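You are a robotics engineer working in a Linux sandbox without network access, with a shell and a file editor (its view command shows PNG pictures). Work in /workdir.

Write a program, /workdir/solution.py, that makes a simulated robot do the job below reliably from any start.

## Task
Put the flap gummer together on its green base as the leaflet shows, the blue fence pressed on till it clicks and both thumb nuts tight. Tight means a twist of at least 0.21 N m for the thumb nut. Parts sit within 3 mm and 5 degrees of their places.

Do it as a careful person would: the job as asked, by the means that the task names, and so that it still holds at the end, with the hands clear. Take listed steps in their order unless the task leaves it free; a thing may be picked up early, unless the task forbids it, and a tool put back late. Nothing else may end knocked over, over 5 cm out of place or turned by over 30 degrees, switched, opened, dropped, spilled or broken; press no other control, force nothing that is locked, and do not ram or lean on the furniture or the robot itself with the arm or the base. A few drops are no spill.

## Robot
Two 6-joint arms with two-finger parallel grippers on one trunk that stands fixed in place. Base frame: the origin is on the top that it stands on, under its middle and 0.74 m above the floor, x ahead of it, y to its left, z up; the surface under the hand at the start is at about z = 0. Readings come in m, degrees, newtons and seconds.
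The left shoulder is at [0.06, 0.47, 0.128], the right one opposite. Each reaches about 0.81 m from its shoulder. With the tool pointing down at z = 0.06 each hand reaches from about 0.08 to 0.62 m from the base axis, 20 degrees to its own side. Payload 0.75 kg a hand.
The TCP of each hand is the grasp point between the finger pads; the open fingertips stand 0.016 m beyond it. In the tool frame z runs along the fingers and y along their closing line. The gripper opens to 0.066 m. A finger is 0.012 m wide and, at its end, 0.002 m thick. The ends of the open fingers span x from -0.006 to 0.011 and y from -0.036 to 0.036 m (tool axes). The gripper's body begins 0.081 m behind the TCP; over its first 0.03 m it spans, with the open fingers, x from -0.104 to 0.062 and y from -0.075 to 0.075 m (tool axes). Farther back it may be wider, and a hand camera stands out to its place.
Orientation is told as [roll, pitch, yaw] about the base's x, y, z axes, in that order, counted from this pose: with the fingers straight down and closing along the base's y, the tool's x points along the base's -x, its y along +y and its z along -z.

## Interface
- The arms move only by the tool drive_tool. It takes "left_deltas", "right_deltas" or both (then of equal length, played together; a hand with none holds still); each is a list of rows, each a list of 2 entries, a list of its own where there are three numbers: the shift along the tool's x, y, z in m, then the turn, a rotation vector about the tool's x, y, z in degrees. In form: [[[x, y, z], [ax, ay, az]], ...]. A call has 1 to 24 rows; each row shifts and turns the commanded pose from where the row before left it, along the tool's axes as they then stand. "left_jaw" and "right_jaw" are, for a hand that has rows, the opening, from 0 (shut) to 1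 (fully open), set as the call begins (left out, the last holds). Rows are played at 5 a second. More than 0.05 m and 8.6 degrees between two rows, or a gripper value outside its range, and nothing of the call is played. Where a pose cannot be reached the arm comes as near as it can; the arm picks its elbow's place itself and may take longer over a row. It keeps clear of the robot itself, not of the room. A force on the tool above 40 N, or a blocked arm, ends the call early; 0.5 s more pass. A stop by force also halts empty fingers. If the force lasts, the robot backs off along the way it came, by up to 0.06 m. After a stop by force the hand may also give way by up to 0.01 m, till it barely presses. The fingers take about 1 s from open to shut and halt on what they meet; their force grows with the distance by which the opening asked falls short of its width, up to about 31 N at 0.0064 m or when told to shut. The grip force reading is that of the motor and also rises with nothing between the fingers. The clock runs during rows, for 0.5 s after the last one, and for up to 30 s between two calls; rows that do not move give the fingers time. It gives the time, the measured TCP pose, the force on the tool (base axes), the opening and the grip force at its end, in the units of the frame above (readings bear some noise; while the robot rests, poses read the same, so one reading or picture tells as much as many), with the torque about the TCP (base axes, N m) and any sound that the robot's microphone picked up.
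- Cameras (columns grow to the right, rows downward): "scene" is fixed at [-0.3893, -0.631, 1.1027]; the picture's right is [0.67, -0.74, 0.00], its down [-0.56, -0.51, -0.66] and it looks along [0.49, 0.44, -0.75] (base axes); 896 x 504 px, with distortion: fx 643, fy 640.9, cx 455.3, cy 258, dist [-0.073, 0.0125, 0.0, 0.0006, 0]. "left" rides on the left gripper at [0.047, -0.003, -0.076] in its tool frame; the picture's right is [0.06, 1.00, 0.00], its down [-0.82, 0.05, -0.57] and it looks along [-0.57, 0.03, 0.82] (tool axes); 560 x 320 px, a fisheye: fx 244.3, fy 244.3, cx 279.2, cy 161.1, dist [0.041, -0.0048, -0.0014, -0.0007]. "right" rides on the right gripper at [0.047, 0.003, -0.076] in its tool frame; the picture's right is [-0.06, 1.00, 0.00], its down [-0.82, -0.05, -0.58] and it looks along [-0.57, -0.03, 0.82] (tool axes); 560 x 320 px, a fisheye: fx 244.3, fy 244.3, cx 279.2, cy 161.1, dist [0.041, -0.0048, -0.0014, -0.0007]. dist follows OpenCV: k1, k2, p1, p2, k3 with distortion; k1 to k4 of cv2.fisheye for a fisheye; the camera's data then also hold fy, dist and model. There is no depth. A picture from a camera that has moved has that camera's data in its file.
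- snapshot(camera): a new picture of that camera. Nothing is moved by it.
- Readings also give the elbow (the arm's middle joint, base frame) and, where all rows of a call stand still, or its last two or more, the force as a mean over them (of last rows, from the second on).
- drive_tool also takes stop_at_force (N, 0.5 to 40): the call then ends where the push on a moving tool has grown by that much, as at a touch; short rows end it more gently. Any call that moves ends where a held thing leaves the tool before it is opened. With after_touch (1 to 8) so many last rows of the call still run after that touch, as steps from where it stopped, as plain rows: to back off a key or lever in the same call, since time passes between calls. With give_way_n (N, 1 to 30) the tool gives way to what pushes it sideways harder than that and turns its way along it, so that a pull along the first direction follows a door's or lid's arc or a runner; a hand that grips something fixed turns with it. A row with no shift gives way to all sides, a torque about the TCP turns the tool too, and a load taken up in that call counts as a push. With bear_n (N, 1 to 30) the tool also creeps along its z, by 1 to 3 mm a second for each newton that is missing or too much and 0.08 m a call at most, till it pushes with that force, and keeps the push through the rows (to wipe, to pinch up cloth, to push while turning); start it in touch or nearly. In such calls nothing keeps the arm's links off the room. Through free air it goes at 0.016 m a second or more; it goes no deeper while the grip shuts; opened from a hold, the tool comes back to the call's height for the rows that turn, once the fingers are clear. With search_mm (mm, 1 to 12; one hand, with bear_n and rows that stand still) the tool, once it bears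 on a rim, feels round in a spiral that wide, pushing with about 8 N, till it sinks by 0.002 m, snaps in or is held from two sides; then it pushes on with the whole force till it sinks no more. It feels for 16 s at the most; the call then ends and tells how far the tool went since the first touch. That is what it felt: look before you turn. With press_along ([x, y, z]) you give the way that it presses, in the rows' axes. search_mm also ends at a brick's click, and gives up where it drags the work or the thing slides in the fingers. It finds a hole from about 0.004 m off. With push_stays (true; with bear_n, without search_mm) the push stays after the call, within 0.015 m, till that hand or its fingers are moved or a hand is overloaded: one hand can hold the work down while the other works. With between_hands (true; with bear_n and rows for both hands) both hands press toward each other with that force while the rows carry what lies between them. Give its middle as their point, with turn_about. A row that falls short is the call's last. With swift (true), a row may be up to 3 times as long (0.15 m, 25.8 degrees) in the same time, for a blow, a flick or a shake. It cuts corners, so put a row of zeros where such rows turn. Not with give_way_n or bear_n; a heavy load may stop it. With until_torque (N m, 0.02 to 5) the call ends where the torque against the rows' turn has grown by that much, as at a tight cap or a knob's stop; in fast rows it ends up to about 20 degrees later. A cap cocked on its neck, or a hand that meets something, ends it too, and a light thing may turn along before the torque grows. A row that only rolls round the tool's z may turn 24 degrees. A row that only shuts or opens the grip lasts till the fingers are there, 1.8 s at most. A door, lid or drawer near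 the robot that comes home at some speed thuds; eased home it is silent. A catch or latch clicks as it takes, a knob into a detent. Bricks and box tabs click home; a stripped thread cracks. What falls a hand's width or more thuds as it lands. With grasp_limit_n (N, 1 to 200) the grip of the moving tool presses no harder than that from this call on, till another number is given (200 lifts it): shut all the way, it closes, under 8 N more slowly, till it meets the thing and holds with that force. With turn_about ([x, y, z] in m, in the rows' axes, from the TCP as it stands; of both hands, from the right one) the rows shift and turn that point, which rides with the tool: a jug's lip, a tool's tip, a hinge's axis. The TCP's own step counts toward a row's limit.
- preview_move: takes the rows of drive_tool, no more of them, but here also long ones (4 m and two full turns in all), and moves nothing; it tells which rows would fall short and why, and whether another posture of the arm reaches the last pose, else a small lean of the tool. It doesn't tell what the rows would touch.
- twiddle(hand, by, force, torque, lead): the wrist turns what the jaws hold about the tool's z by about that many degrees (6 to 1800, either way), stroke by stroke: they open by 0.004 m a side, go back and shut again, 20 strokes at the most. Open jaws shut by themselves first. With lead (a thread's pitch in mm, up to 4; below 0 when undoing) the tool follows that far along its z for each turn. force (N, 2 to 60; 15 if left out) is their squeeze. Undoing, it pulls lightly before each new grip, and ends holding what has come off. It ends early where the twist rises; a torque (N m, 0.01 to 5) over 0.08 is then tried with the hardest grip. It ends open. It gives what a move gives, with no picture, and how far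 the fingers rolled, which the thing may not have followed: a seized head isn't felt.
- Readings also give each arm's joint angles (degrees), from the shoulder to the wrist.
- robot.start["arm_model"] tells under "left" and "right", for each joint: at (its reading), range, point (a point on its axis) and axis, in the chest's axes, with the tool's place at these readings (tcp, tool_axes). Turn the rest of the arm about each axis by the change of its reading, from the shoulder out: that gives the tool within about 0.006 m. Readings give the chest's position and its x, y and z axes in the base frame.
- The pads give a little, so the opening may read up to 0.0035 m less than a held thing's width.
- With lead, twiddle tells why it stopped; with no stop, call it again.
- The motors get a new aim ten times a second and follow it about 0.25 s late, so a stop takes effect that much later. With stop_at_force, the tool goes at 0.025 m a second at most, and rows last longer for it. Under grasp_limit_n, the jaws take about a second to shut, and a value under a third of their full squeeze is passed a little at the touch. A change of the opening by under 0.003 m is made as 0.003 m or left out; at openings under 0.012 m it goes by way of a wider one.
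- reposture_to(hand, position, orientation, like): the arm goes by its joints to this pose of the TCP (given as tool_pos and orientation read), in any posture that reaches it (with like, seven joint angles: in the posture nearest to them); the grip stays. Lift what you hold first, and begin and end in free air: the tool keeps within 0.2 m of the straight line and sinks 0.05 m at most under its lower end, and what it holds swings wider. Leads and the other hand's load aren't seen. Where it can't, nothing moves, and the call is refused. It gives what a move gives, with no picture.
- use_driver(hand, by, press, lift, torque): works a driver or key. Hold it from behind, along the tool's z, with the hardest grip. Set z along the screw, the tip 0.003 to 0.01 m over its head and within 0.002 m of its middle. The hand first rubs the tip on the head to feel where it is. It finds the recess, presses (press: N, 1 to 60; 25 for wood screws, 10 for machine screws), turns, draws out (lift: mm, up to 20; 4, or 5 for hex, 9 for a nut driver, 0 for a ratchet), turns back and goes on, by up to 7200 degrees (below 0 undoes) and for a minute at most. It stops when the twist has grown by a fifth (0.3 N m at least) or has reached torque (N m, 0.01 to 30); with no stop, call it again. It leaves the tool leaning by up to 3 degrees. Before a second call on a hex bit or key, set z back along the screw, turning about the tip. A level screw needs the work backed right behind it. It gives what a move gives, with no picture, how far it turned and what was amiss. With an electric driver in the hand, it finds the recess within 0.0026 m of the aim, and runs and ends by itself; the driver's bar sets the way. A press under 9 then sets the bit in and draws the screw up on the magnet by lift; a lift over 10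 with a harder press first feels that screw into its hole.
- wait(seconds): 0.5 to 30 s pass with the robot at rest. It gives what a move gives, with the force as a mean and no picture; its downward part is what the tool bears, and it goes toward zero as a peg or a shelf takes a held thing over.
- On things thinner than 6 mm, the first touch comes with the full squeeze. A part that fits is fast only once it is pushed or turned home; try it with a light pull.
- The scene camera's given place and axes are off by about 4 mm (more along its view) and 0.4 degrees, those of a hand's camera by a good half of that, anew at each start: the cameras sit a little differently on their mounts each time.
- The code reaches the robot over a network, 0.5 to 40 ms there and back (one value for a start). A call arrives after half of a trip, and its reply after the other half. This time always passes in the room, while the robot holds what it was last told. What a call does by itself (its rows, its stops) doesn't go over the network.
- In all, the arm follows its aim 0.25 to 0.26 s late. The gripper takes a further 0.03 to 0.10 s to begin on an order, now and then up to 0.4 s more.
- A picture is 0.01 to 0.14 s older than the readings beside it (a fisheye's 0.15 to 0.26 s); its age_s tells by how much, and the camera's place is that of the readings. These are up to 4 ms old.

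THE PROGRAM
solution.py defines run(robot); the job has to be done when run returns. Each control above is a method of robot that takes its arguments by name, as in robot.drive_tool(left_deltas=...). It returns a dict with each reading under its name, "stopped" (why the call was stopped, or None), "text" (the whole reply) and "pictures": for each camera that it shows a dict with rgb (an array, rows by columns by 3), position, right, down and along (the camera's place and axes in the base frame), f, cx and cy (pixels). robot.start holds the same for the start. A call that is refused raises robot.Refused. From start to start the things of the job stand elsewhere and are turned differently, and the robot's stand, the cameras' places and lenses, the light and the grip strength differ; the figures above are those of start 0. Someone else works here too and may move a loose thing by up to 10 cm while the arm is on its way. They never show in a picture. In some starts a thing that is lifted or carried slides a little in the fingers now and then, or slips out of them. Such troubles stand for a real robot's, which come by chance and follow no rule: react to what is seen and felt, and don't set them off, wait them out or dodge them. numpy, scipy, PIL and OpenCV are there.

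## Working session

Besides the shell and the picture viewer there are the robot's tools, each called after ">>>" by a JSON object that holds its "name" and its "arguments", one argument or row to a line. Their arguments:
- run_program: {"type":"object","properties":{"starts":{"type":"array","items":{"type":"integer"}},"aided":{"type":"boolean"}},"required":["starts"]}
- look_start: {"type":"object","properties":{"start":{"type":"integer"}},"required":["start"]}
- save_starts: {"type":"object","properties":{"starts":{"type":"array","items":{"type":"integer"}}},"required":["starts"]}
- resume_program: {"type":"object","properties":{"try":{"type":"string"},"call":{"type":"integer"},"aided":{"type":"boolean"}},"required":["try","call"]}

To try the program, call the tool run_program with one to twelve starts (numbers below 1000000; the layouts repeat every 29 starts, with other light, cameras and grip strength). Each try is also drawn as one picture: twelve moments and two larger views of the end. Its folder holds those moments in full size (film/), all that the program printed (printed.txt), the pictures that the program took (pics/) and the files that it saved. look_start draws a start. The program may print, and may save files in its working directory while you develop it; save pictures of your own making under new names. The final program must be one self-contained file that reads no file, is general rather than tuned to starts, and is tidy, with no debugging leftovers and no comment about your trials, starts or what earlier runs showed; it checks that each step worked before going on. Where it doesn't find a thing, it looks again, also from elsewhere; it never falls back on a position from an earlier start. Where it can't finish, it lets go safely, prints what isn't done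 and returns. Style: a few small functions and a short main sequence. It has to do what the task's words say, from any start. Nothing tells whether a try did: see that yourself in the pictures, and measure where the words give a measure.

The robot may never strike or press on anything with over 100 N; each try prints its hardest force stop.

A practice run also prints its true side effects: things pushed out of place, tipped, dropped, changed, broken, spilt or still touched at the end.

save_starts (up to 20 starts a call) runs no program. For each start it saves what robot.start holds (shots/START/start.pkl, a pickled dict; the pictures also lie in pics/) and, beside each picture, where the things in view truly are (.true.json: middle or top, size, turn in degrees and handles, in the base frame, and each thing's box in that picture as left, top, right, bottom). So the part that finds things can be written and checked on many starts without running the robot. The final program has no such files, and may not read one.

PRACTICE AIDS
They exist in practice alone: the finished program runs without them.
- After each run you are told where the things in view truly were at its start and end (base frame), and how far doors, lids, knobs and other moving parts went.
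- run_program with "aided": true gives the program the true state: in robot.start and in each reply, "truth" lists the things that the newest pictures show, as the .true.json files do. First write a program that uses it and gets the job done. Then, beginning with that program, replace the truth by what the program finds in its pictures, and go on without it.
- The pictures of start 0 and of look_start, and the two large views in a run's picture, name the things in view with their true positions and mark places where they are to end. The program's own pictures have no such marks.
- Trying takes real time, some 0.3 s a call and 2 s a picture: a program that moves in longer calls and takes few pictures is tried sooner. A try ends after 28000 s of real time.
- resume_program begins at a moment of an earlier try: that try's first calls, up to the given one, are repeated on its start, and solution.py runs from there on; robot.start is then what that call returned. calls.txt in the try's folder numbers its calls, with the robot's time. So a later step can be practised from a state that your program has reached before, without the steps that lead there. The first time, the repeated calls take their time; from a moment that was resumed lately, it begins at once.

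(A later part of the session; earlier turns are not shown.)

View /workdir/v/m0.png

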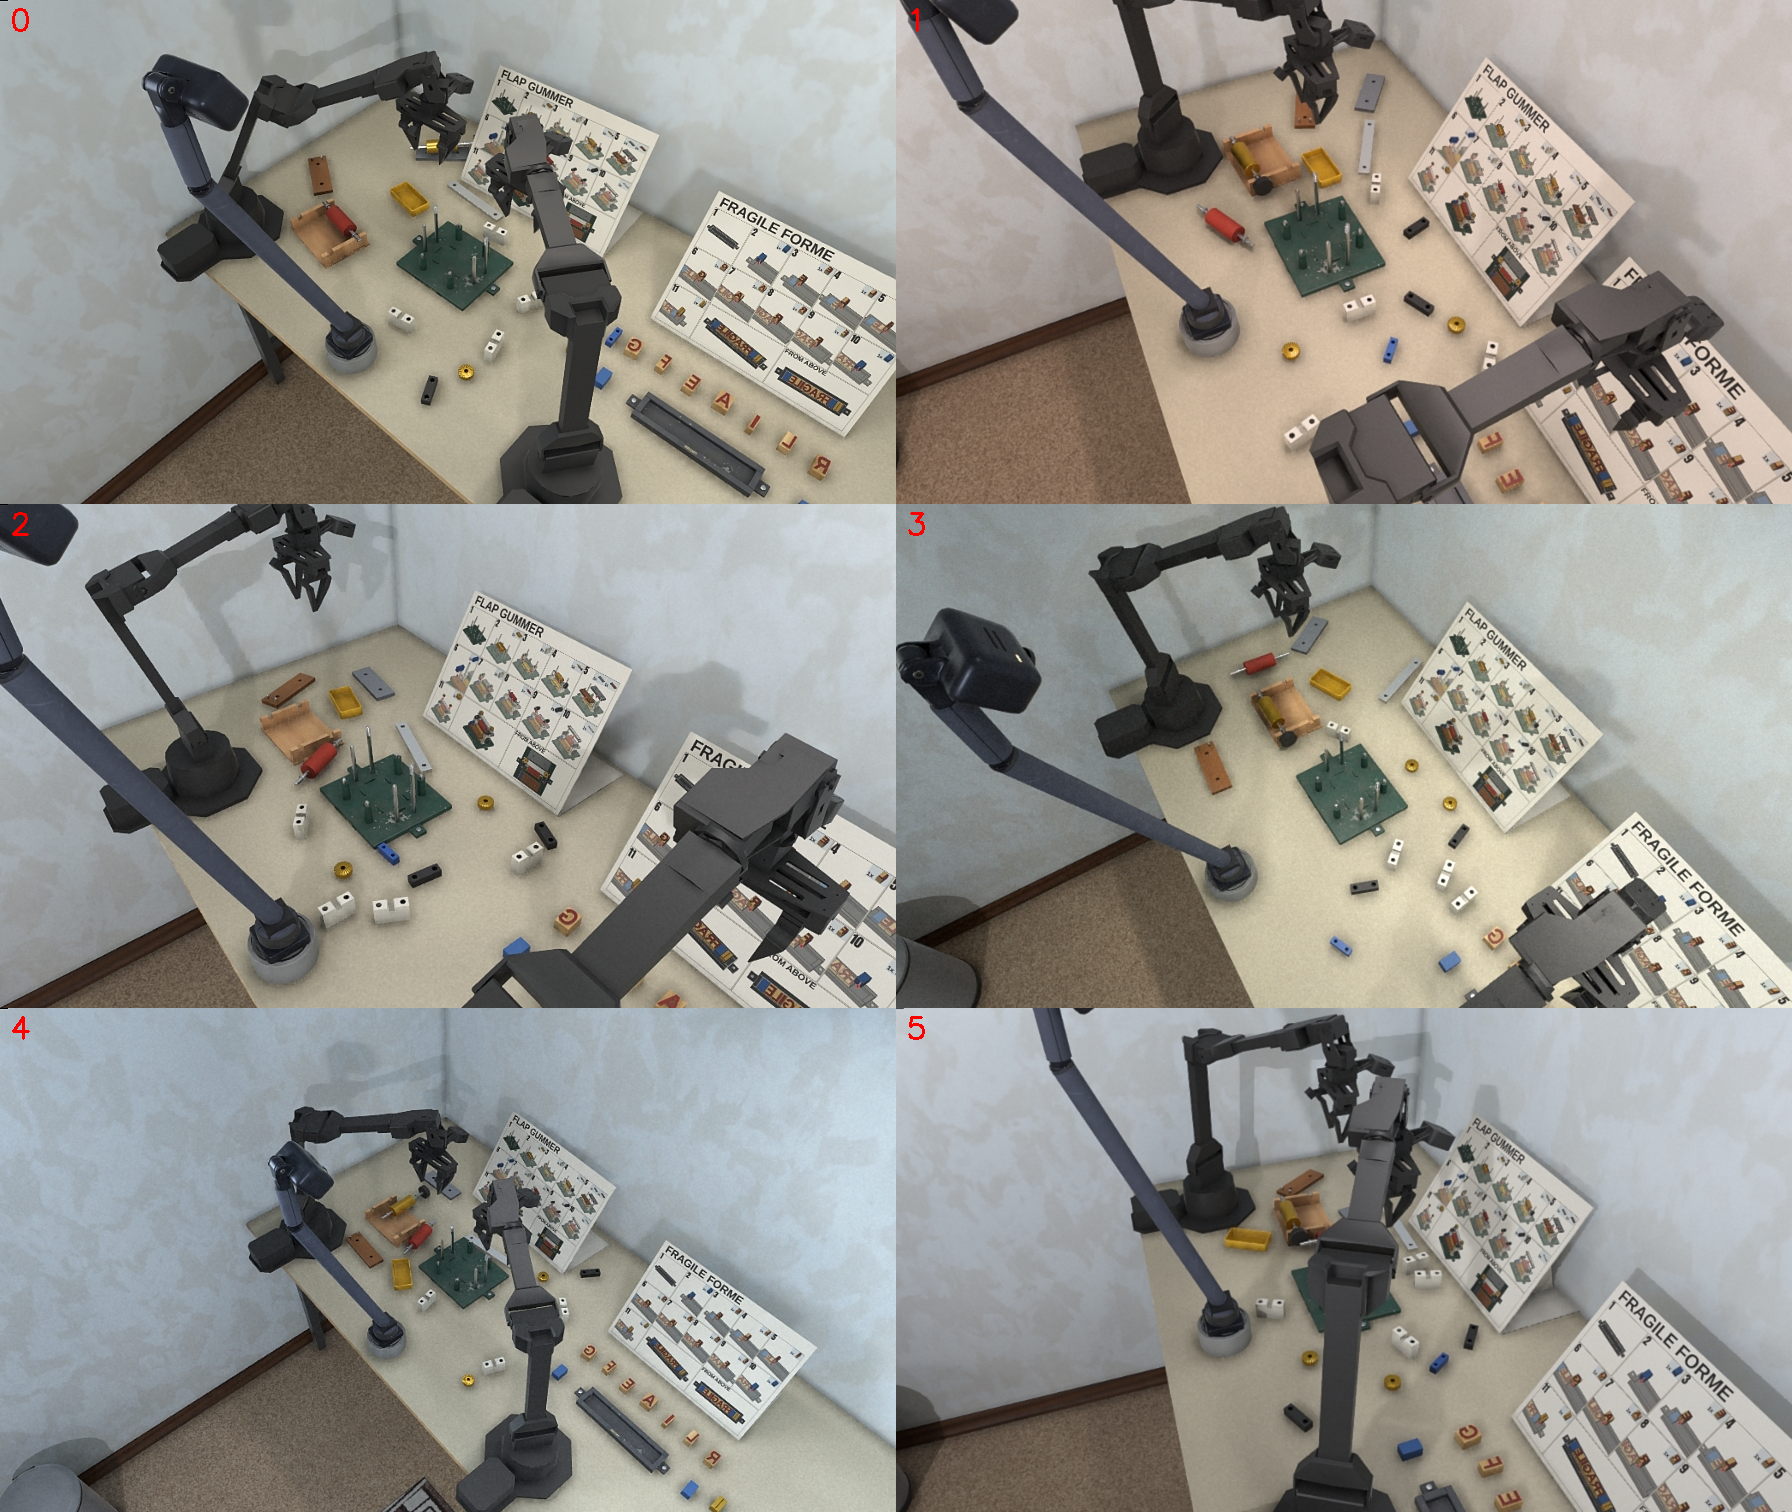

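View /workdir/v/m6.png

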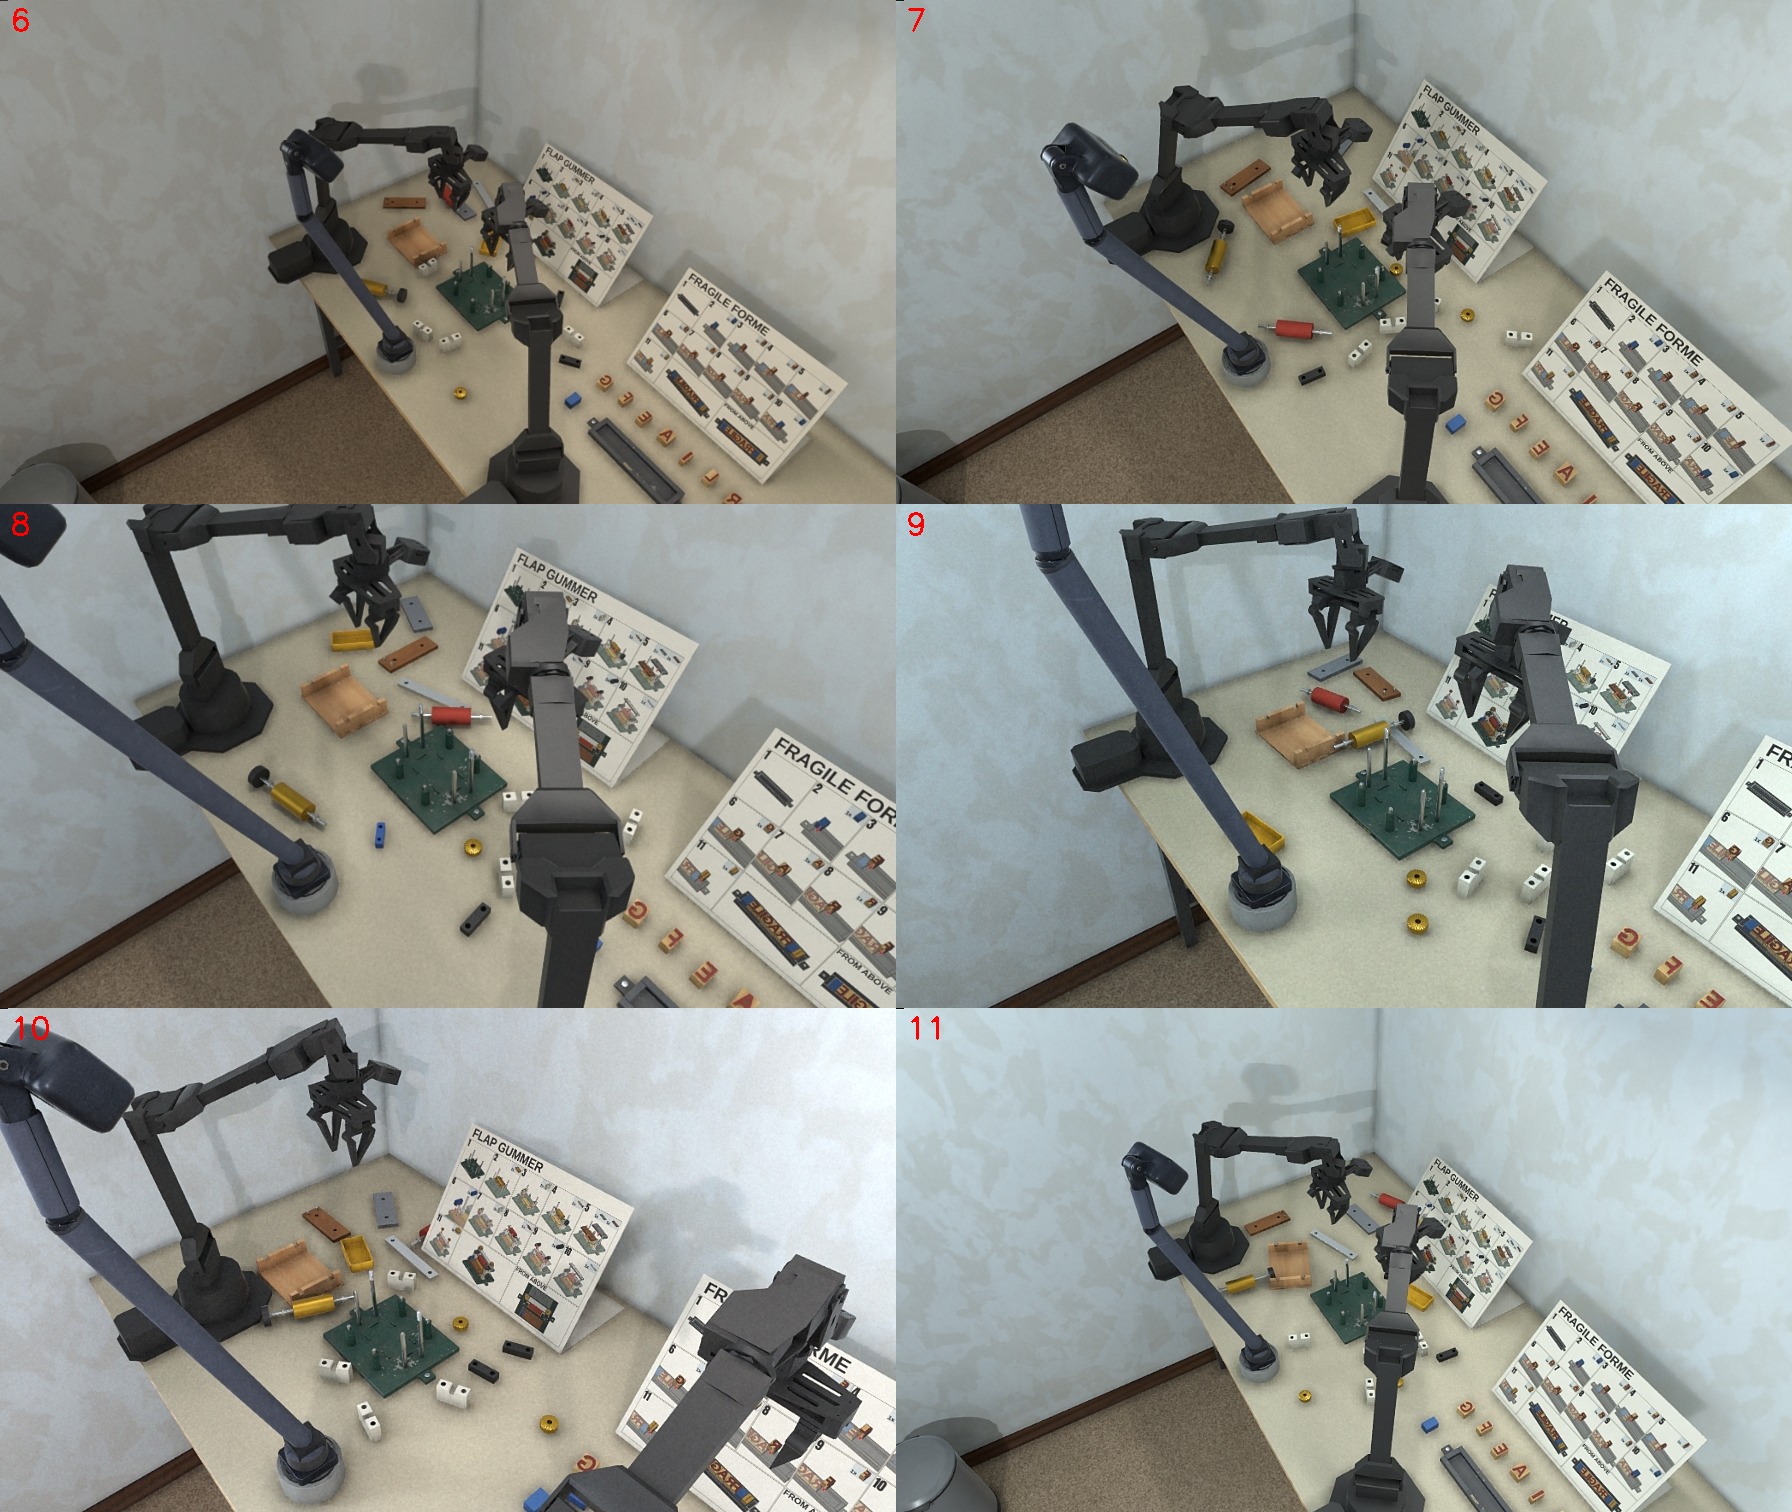

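View /workdir/v/m12.png

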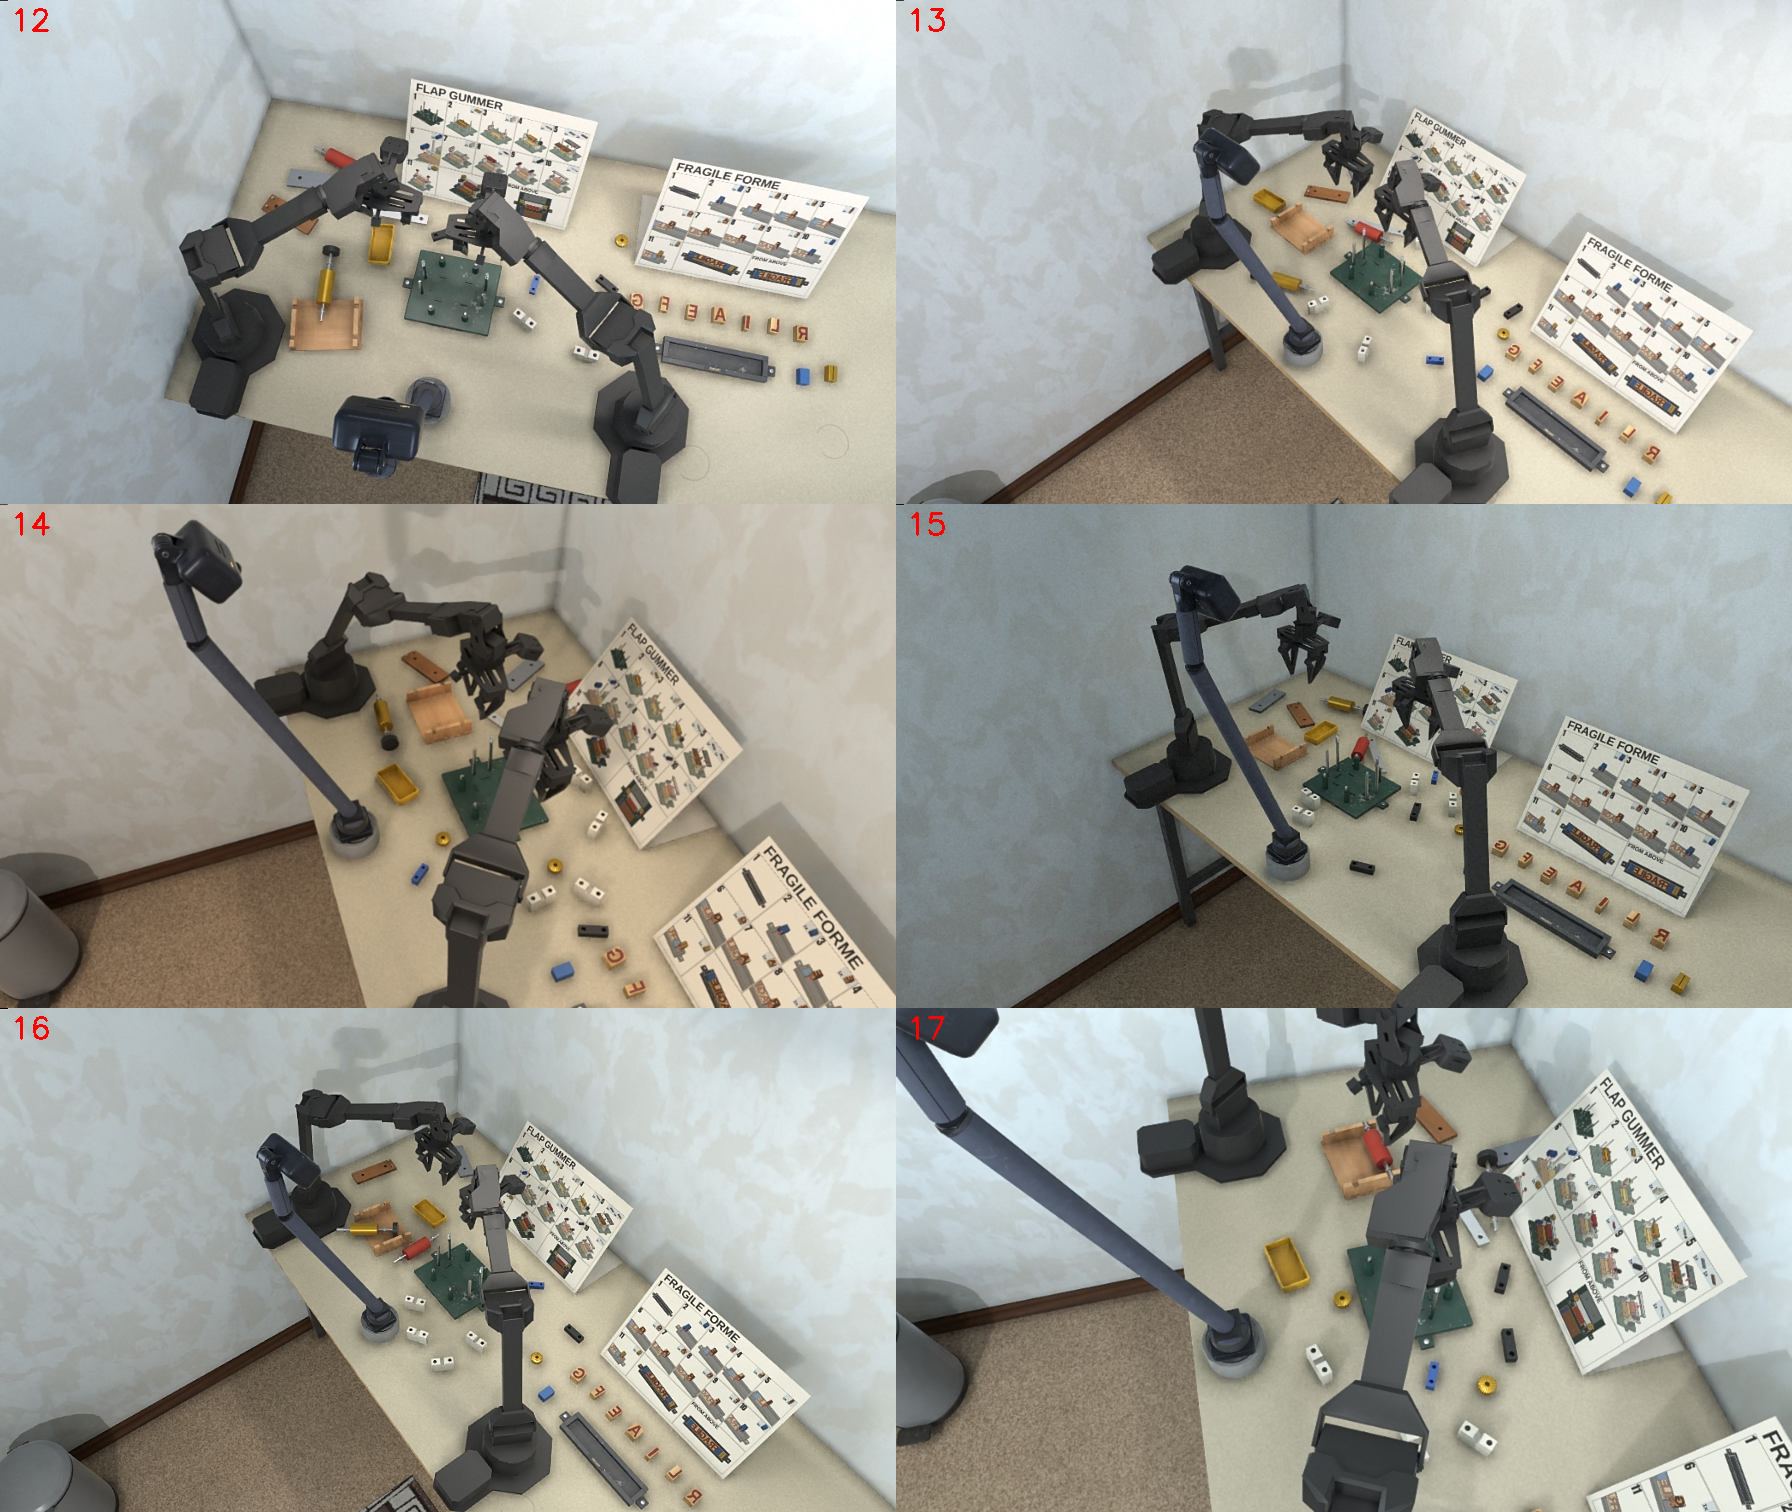

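```bash
cd /workdir; python3 -c "
import json,glob,pickle
names=set()
for s in range(29):
    al={}
    for c in ['scene','left','right']:
        th=json.load(open(f'shots/{s}/pics/000_{c}.true.json'))['things']
        for t in th:
            al[(t['name'],tuple(t['centre']))]=t; names.add(t['name'])
    d=pickle.load(open(f'shots/{s}/start.pkl','rb'))
    print(s,[ (k[0][:4],k[1],t['yaw'],t['tilt']) for k,t in al.items() if 'roller' in k[0] or 'leaf' in k[0]], d['arm_model']['left']['point'][0])
print(names)
"
```

```text
0 [('gumm', (0.589, 0.28, 0.028), -42.0, 0), ('rubb', (0.22, 0.276, 0.03), -100.0, 8), ('roll', (0.184, 0.282, 0.018), -100.0, 0)] [0.06, 0.47, -0.048]
1 [('gumm', (0.198, 0.361, 0.03), -86.0, 8), ('rubb', (0.1, 0.219, 0.018), 114.0, 0), ('leaf', (0.516, -0.52, 0.133), -90.0, 0)] [0.06, 0.47, -0.048]
2 [('gumm', (0.65, 0.426, 0.019), 49.0, 50), ('rubb', (0.263, 0.367, 0.018), -153.0, 111), ('roll', (0.282, 0.485, 0.018), -90.0, 0)] [0.06, 0.47, -0.048]
3 [('gumm', (0.254, 0.321, 0.03), -91.0, 8), ('rubb', (0.305, 0.503, 0.018), -4.0, 0)] [0.06, 0.47, -0.048]
4 [('gumm', (0.341, 0.365, 0.023), 3.0, 8), ('rubb', (0.296, 0.23, 0.018), -164.0, 130), ('roll', (0.282, 0.335, 0.018), -90.0, 0)] [0.06, 0.47, -0.048]
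5 [('gumm', (0.223, 0.322, 0.03), -92.0, 8), ('rubb', (0.301, 0.226, 0.018), 1.0, 163), ('roll', (0.259, 0.33, 0.018), -92.0, 0)] [0.06, 0.47, -0.048]
6 [('gumm', (0.077, 0.237, 0.019), -57.0, 1), ('rubb', (0.483, 0.45, 0.028), -103.0, 0), ('roll', (0.282, 0.335, 0.018), -90.0, 0)] [0.06, 0.47, -0.048]
7 [('gumm', (0.089, 0.298, 0.019), 47.0, 44), ('rubb', (0.129, 0.01, 0.018), -42.0, 43)] [0.06, 0.47, -0.048]
8 [('gumm', (0.063, 0.167, 0.019), 104.0, 1), ('rubb', (0.426, 0.15, 0.018), 138.0, 53), ('roll', (0.282, 0.335, 0.018), -90.0, 0)] [0.06, 0.47, -0.048]
9 [('gumm', (0.4, 0.247, 0.019), -5.0, 87), ('rubb', (0.404, 0.406, 0.018), 108.0, 0), ('roll', (0.282, 0.338, 0.018), -89.0, 0)] [0.06, 0.47, -0.048]
10 [('gumm', (0.191, 0.324, 0.019), 159.0, 1), ('rubb', (0.551, 0.359, 0.018), -174.0, 43)] [0.06, 0.47, -0.048]
11 [('gumm', (0.076, 0.273, 0.021), -9.0, 4), ('rubb', (0.635, 0.36, 0.018), 116.0, 0), ('roll', (0.225, 0.279, 0.018), -114.0, 0)] [0.06, 0.47, -0.048]
12 [('gumm', (0.213, 0.296, 0.022), 8.0, 1), ('rubb', (0.54, 0.35, 0.018), -106.0, 0), ('roll', (0.123, 0.272, 0.018), -77.0, 0)] [0.06, 0.47, -0.048]
13 [('gumm', (0.105, 0.207, 0.019), 117.0, 1), ('rubb', (0.412, 0.183, 0.018), -77.0, 53), ('roll', (0.282, 0.335, 0.018), -90.0, 0)] [0.06, 0.47, -0.048]
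14 [('gumm', (0.149, 0.305, 0.019), -96.0, 1), ('rubb', (0.618, 0.243, 0.018), -173.0, 0), ('roll', (0.282, 0.285, 0.018), -90.0, 0)] [0.06, 0.47, -0.048]
15 [('gumm', (0.588, 0.404, 0.019), -74.0, 1), ('rubb', (0.443, 0.193, 0.018), -150.0, 55), ('roll', (0.282, 0.385, 0.018), -90.0, 0)] [0.06, 0.47, -0.048]
16 [('gumm', (0.144, 0.299, 0.023), -38.0, 7), ('rubb', (0.224, 0.156, 0.018), 3.0, 0), ('roll', (0.188, 0.284, 0.018), -97.0, 0)] [0.06, 0.47, -0.048]
17 [('gumm', (0.526, 0.209, 0.019), 75.0, 176), ('rubb', (0.337, 0.358, 0.03), -84.0, 8), ('roll', (0.301, 0.355, 0.018), -84.0, 0)] [0.06, 0.47, -0.048]
18 [('gumm', (0.307, 0.435, 0.019), -159.0, 1), ('rubb', (0.129, 0.098, 0.018), -21.0, 7), ('roll', (0.232, 0.285, 0.018), -90.0, 0)] [0.06, 0.47, -0.048]
19 [('gumm', (0.179, 0.269, 0.023), 179.0, 1), ('rubb', (0.352, 0.051, 0.03), -173.0, 0)] [0.06, 0.47, -0.048]
20 [('gumm', (0.046, 0.252, 0.019), 90.0, 1), ('rubb', (0.179, 0.003, 0.03), -159.0, 0)] [0.06, 0.47, -0.048]
21 [('gumm', (0.141, 0.159, 0.019), -152.0, 1), ('rubb', (0.609, 0.427, 0.018), -81.0, 0), ('roll', (0.282, 0.335, 0.018), -90.0, 0)] [0.06, 0.47, -0.048]
22 [('gumm', (0.147, 0.319, 0.019), -7.0, 1), ('rubb', (0.44, 0.37, 0.018), -88.0, 127)] [0.06, 0.47, -0.048]
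23 [('gumm', (0.04, 0.163, 0.023), -174.0, 1), ('rubb', (0.51, 0.504, 0.018), -173.0, 102), ('roll', (0.129, 0.199, 0.018), -91.0, 0)] [0.06, 0.47, -0.048]
24 [('gumm', (0.539, 0.393, 0.019), 62.0, 8), ('rubb', (0.387, 0.033, 0.03), -27.0, 0)] [0.06, 0.47, -0.048]
25 [('gumm', (0.104, 0.181, 0.019), -65.0, 160), ('rubb', (0.645, 0.323, 0.018), -57.0, 0), ('roll', (0.282, 0.335, 0.018), -90.0, 0)] [0.06, 0.47, -0.048]
26 [('gumm', (0.085, 0.242, 0.019), 132.0, 1), ('rubb', (0.279, 0.313, 0.03), -88.0, 8), ('roll', (0.242, 0.311, 0.018), -88.0, 0)] [0.06, 0.47, -0.048]
27 [('gumm', (0.142, 0.283, 0.019), -106.0, 1), ('rubb', (0.123, 0.122, 0.018), 11.0, 0), ('roll', (0.282, 0.335, 0.018), -90.0, 0)] [0.06, 0.47, -0.048]
28 [('gumm', (0.21, 0.257, 0.03), -85.0, 8), ('rubb', (0.031, 0.276, 0.018), 154.0, 0), ('roll', (0.244, 0.269, 0.018), -85.0, 0)] [0.06, 0.47, -0.048]
{'bearing block', 'bearing cap', 'paper fence', 'tie bar', 'feed board', 'delivery board', 'letter a block', 'leaflet', 'blue spacer', 'letter e block', 'roller rest', 'thumb nut', 'paste pan', 'rubber roller', 'gumming roller'}
```

```bash
cd /workdir; cat > lib0.py <<'EOF'
import numpy as np, cv2, pickle, time
from scipy.spatial.transform import Rotation as Rot
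R0 = np.diag([-1., 1., -1.])
def rmat(rpy): return Rot.from_euler('xyz', rpy, degrees=True).as_matrix() @ R0
def rpy(R): return Rot.from_matrix(R @ R0.T).as_euler('xyz', degrees=True)
class Arm:
    def __init__(s, robot, h):
        s.robot, s.h = robot, h
        s.r = robot.start
        s.cp, s.cR = s.p, s.R
    @property
    def p(s): return np.array(s.r[s.h + '_tool_pos'], float)
    @property
    def R(s): return rmat(s.r[s.h + '_orientation'])
    def rows(s, p, R, step=0.04, ang=8, p0=None, R0_=None):
        p0 = s.cp if p0 is None else p0; Ra = s.cR if R0_ is None else R0_
        rv = Rot.from_matrix(Ra.T @ R).as_rotvec()
        n = int(max(1, np.ceil(np.linalg.norm(p - p0) / step), np.ceil(np.degrees(np.linalg.norm(rv)) / ang)))
        out = []
        for i in range(n):
            Ri = Ra @ Rot.from_rotvec(rv * i / n).as_matrix()
            out.append([(Ri.T @ (p - p0) / n).tolist(), np.degrees(rv / n).tolist()])
        return out
    def go(s, p, R, jaw=None, step=0.04, hold=0, **kw):
        p = np.array(p, float)
        rows = s.rows(p, R, step) + [[[0, 0, 0], [0, 0, 0]]] * hold
        for i in range(0, len(rows), 24):
            a = {s.h + '_deltas': rows[i:i + 24]}
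            if jaw is not None: a[s.h + '_jaw'] = jaw
            s.r = s.robot.drive_tool(**a, **kw)
        s.cp, s.cR = p, R
        print(s.h, 'cmd', p.round(4), rpy(R).round(1), 'got', s.p, s.r[s.h + '_orientation'], 'F', s.r[s.h + '_contact_force'], s.r['stopped'], 't', s.r['t'])
        return s.r
EOF
cat lib0.py > solution.py; cat >> solution.py <<'EOF'
def run(robot):
    L = Arm(robot, 'left'); Rr = Arm(robot, 'right')
    print([m for m in dir(robot) if not m.startswith('_')])
    print(robot.start.get('truth'))
    t=time.time()
    r = L.go([0.35,0.25,0.27], rmat([0,0,0]))
    print(time.time()-t, r['text'], r['pictures'].keys())
    for i in range(3):
        r = L.go([0.35,0.25,0.27], rmat([0,0,0]))
    for x,y,z,pit in [(0.40,0.12,0.25,-20),(0.48,0.2,0.25,-20),(0.5,0.08,0.24,-20),(0.46,0.2,0.15,-20),(0.46,0.08,0.15,-20)]:
        r = L.go([x,y,z], rmat([0,pit,0]), hold=1)
        t=time.time()
        r = robot.snapshot(camera='left')
        print(time.time()-t, r['text'])
    L.go([0.35,0.12,0.27], rmat([0,0,0]))
    robot.snapshot(camera='left')
    robot.snapshot(camera='scene')
EOF
```

```text
(no output)
```

>>> {"name": "run_program", "arguments": {
  "starts": [2],
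  "aided": true
}}

```text
start 2: the program ran to its end; ended at 13 s after 17 calls; force stops 0; side effects: none; picture: runs/004_start2/film.png
truly, at the start (base frame, m): paste pan middle [0.418, 0.527, 0.011], turned 76.0 degrees; bearing block middle [0.1, 0.014, 0.018], turned -91.0 degrees; bearing block middle [0.15, 0.229, 0.018], turned 144.0 degrees; bearing block middle [0.168, -0.04, 0.018], turned -118.0 degrees; bearing block middle [0.412, -0.092, 0.018], turned 88.0 degrees; gumming roller middle [0.65, 0.426, 0.019], turned 49.0 degrees; rubber roller middle [0.263, 0.367, 0.018], turned -153.0 degrees; feed board middle [0.343, 0.667, 0.01], turned 22.0 degrees; delivery board middle [0.517, 0.565, 0.005], turned -96.0 degrees; bearing cap middle [0.484, -0.065, 0.008], turned -18.0 degrees; bearing cap middle [0.257, -0.007, 0.008], turned -99.0 degrees; tie bar middle [0.449, 0.299, 0.005], turned -107.0 degrees; paper fence middle [0.236, 0.072, 0.008], turned 4.0 degrees; thumb nut middle [0.154, 0.088, 0.008], turned -11.0 degrees; thumb nut middle [0.454, 0.067, 0.008], turned -129.0 degrees; roller rest middle [0.282, 0.485, 0.018], turned -90.0 degrees
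truly, at the end (base frame, m): paste pan middle [0.418, 0.527, 0.011], turned 76.0 degrees; bearing block middle [0.1, 0.014, 0.018], turned -91.0 degrees; bearing block middle [0.15, 0.229, 0.018], turned 144.0 degrees; bearing block middle [0.168, -0.04, 0.018], turned -118.0 degrees; bearing block middle [0.412, -0.092, 0.018], turned 88.0 degrees; rubber roller middle [0.263, 0.367, 0.018], turned -153.0 degrees; feed board middle [0.343, 0.667, 0.01], turned 22.0 degrees; delivery board middle [0.517, 0.565, 0.005], turned -96.0 degrees; bearing cap middle [0.484, -0.065, 0.008], turned -18.0 degrees; bearing cap middle [0.257, -0.007, 0.008], turned -99.0 degrees; tie bar middle [0.449, 0.299, 0.005], turned -107.0 degrees; paper fence middle [0.236, 0.072, 0.008], turned 4.0 degrees; thumb nut middle [0.154, 0.088, 0.008], turned -11.0 degrees; thumb nut middle [0.454, 0.067, 0.008], turned -129.0 degrees; letter a block middle [0.383, -0.42, 0.012], turned -88.0 degrees; leaflet middle [0.633, 0.172, 0.133], turned -89.0 degrees
016]}, {'name': 'thumb nut', 'centre': [0.154, 0.088, 0.008], 'size': [0.031, 0.031, 0.015], 'yaw': -11.0, 'tilt': 0, 'foot_top_z': [0.0, 0.015]}, {'name': 'thumb nut', 'centre': [0.454, 0.067, 0.008], 'size': [0.031, 0.031, 0.015], 'yaw': -129.0, 'tilt': 0, 'foot_top_z': [0.0, 0.015]}, {'name': 'roller rest', 'centre': [0.282, 0.485, 0.018], 'size': [0.164, 0.12, 0.035], 'yaw': -90.0, 'tilt': 0, 'foot_top_z': [0.0, 0.035]}]
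left cmd [0.35 0.25 0.27] [0. 0. 0.] got [0.3453 0.2497 0.2659] [0.8, 0.6, -0.2] F [-4.4, 1.9, -2.9] None t 1.7
1.1510648727416992 t: 1.7
left_tool_pos: [0.3453, 0.2497, 0.2659]
left_orientation: [0.8, 0.6, -0.2]
left_contact_force: [-4.4, 1.9, -2.9]
left_wrist_torque: [0.0, 0.1, -0.03]
left_width: 0.066
left_grasp_force: 0.0
left_joint angles: [37.8, 1.3, 0.0, 81.2, -0.2, 98.5, 37.5]
left_elbow: [0.1131, 0.4289, 0.4271]
right_tool_pos: [0.3003, -0.4703, 0.3241]
right_orientation: [-0.1, 1.0, -0.2]
right_contact_force: [-0.7, 0.3, -1.2]
right_wrist_torque: [-0.03, -0.05, -0.04]
right_width: 0.066
right_grasp_force: 0.2
right_joint angles: [0.0, -19.1, 0.0, 91.0, -0.1, 109.0, 0.2]
right_elbow: [0.018, -0.4701, 0.4309]
left joints allow a turn about the tool's z of: [210.0, -130.0]
chest position: [-0.0, 0.0, 0.128]
chest axes: [[1.0, 0.0, 0.0], [0.0, 1.0, 0.0], [0.0, 0.0, 1.0]] dict_keys([])
left cmd [0.35 0.25 0.27] [0. 0. 0.] got [0.3461 0.2493 0.2661] [0.8, 0.5, -0.1] F [-3.5, 3.9, -3.0] None t 2.4
left cmd [0.35 0.25 0.27] [0. 0. 0.] got [0.3462 0.2492 0.2662] [0.8, 0.5, -0.1] F [-3.1, 3.5, -2.5] None t 3.1
left cmd [0.35 0.25 0.27] [0. 0. 0.] got [0.3463 0.2491 0.2663] [0.8, 0.5, -0.1] F [-3.0, 2.8, -1.7] None t 3.9
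left cmd [0.4  0.12 0.25] [  0. -20.   0.] got [0.3971 0.1205 0.2453] [1.4, -19.7, -0.4] F [-3.5, 5.4, -2.5] None t 5.4
1.66123628616333 taken
left cmd [0.48 0.2  0.25] [  0. -20.   0.] got [0.4819 0.2018 0.2472] [1.0, -19.8, 0.2] F [-4.9, 4.1, -3.7] None t 6.7
0.8215596675872803 taken
left cmd [0.5  0.08 0.24] [  0. -20.   0.] got [0.4987 0.099  0.2444] [0.2, -20.5, 0.1] F [-0.4, 0.9, 0.7] None t 8.2
0.925828218460083 taken
left cmd [0.46 0.2  0.15] [  0. -20.   0.] got [0.4596 0.2193 0.1448] [1.2, -19.4, 0.0] F [4.0, -3.2, 0.9] None t 10.0
0.9351303577423096 taken
left cmd [0.46 0.08 0.15] [  0. -20.   0.] got [0.455  0.1019 0.1466] [1.1, -19.8, -0.5] F [-4.1, 6.3, -1.1] None t 11.3
1.2056934833526611 taken
left cmd [0.35 0.12 0.27] [0. 0. 0.] got [0.3499 0.1393 0.2615] [1.9, 0.6, 0.1] F [-0.1, 0.0, -2.6] None t 12.9
```

```bash
cd /workdir; ls -R runs/004_start2; cat runs/004_start2/calls.txt | cut -c1-250; head -c 1500 runs/004_start2/printed.txt; cat > mont.py <<'EOF'
import sys,cv2,numpy as np
def mont(files,out,cols=2,scale=1.0,rot=False):
    ims=[cv2.imread(f) if isinstance(f,str) else f for f in files]
    if rot: ims=[cv2.rotate(i,cv2.ROTATE_180) for i in ims]
    ims=[cv2.resize(i,None,fx=scale,fy=scale,interpolation=cv2.INTER_CUBIC) for i in ims]
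    for i,f in zip(ims,files):
        if isinstance(f,str): cv2.putText(i,f.split('/')[-1][:-4],(4,14),0,.45,(0,0,255),1)
    H=max(i.shape[0] for i in ims);W=max(i.shape[1] for i in ims)
    ims=[np.pad(i,((0,H-i.shape[0]),(0,W-i.shape[1]),(0,0))) for i in ims]
    while len(ims)%cols: ims.append(np.zeros_like(ims[0]))
    cv2.imwrite(out,np.vstack([np.hstack(ims[i:i+cols]) for i in range(0,len(ims),cols)]))
if __name__=='__main__':
    mont(sys.argv[5:],sys.argv[1],int(sys.argv[2]),float(sys.argv[3]),sys.argv[4]=='r')
EOF
python3 mont.py v/a.png 2 1.7 r runs/004_start2/pics/0{0[1-9],1*}_left.png
```

```text
runs/004_start2:
calls.txt
film
film.png
pics
printed.txt
solution.py

runs/004_start2/film:
00_0s.png
01_0s.png
02_5s.png
03_5s.png
04_5s.png
05_11s.png
06_11s.png
07_13s.png
08_13s.png
09_13s.png
10_13s.png
11_13s.png

runs/004_start2/pics:
000_left.json
000_left.png
000_right.json
000_right.png
000_scene.json
000_scene.png
007_left.json
007_left.png
009_left.json
009_left.png
011_left.json
011_left.png
013_left.json
013_left.png
016_left.json
016_left.png
018_left.json
018_left.png
019_scene.json
019_scene.png
1 1.7 s drive_tool
2 2.4 s drive_tool
3 3.1 s drive_tool
4 3.9 s drive_tool
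5 5.4 s drive_tool
6 5.4 s snapshot
7 6.7 s drive_tool
8 6.7 s snapshot
9 8.2 s drive_tool
10 8.2 s snapshot
11 10.0 s drive_tool
12 10.0 s snapshot
13 11.3 s drive_tool
14 11.3 s snapshot
15 12.9 s drive_tool
16 12.9 s snapshot
17 12.9 s snapshot
['Refused', 'start']
[{'name': 'paste pan', 'centre': [0.418, 0.527, 0.011], 'size': [0.1, 0.052, 0.022], 'yaw': 76.0, 'tilt': 0, 'foot_top_z': [0.0, 0.022]}, {'name': 'bearing block', 'centre': [0.1, 0.014, 0.018], 'size': [0.018, 0.056, 0.036], 'yaw': -91.0, 'tilt': 0, 'foot_top_z': [0.0, 0.037]}, {'name': 'bearing block', 'centre': [0.15, 0.229, 0.018], 'size': [0.018, 0.056, 0.036], 'yaw': 144.0, 'tilt': 0, 'foot_top_z': [0.0, 0.037]}, {'name': 'bearing block', 'centre': [0.168, -0.04, 0.018], 'size': [0.018, 0.056, 0.036], 'yaw': -118.0, 'tilt': 0, 'foot_top_z': [0.0, 0.037]}, {'name': 'bearing block', 'centre': [0.412, -0.092, 0.018], 'size': [0.018, 0.056, 0.036], 'yaw': 88.0, 'tilt': 0, 'foot_top_z': [0.0, 0.037]}, {'name': 'gumming roller', 'centre': [0.65, 0.426, 0.019], 'size': [0.183, 0.042, 0.042], 'yaw': 49.0, 'tilt': 50, 'foot_top_z': [-0.013, 0.051]}, {'name': 'rubber roller', 'centre': [0.263, 0.367, 0.018], 'size': [0.166, 0.036, 0.036], 'yaw': -153.0, 'tilt': 111, 'foot_top_z': [-0.005, 0.041]}, {'name': 'feed board', 'centre': [0.343, 0.667, 0.01], 'size': [0.14, 0.048, 0.02], 'yaw': 22.0, 'tilt': 0, 'foot_top_z': [0.0, 0.02]}, {'name': 'delivery board', 'centre': [0.517, 0.565, 0.005], 'size': [0.14, 0.048, 0.01], 'yaw': -96.0, 'tilt': 0, 'foot_top_z': [0.0, 0.01]}, {'name': 'bearing cap', 'centre': [0.484, -0.065, 0.008], 'size': [0.018, 0.056, 0.016], 'yaw': -18.0, 'tilt': 0, 'foot_top_z': [0.0, 0.016]}, {'name': 'bearing cap', 'centre': [0.257, -0.007,
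```

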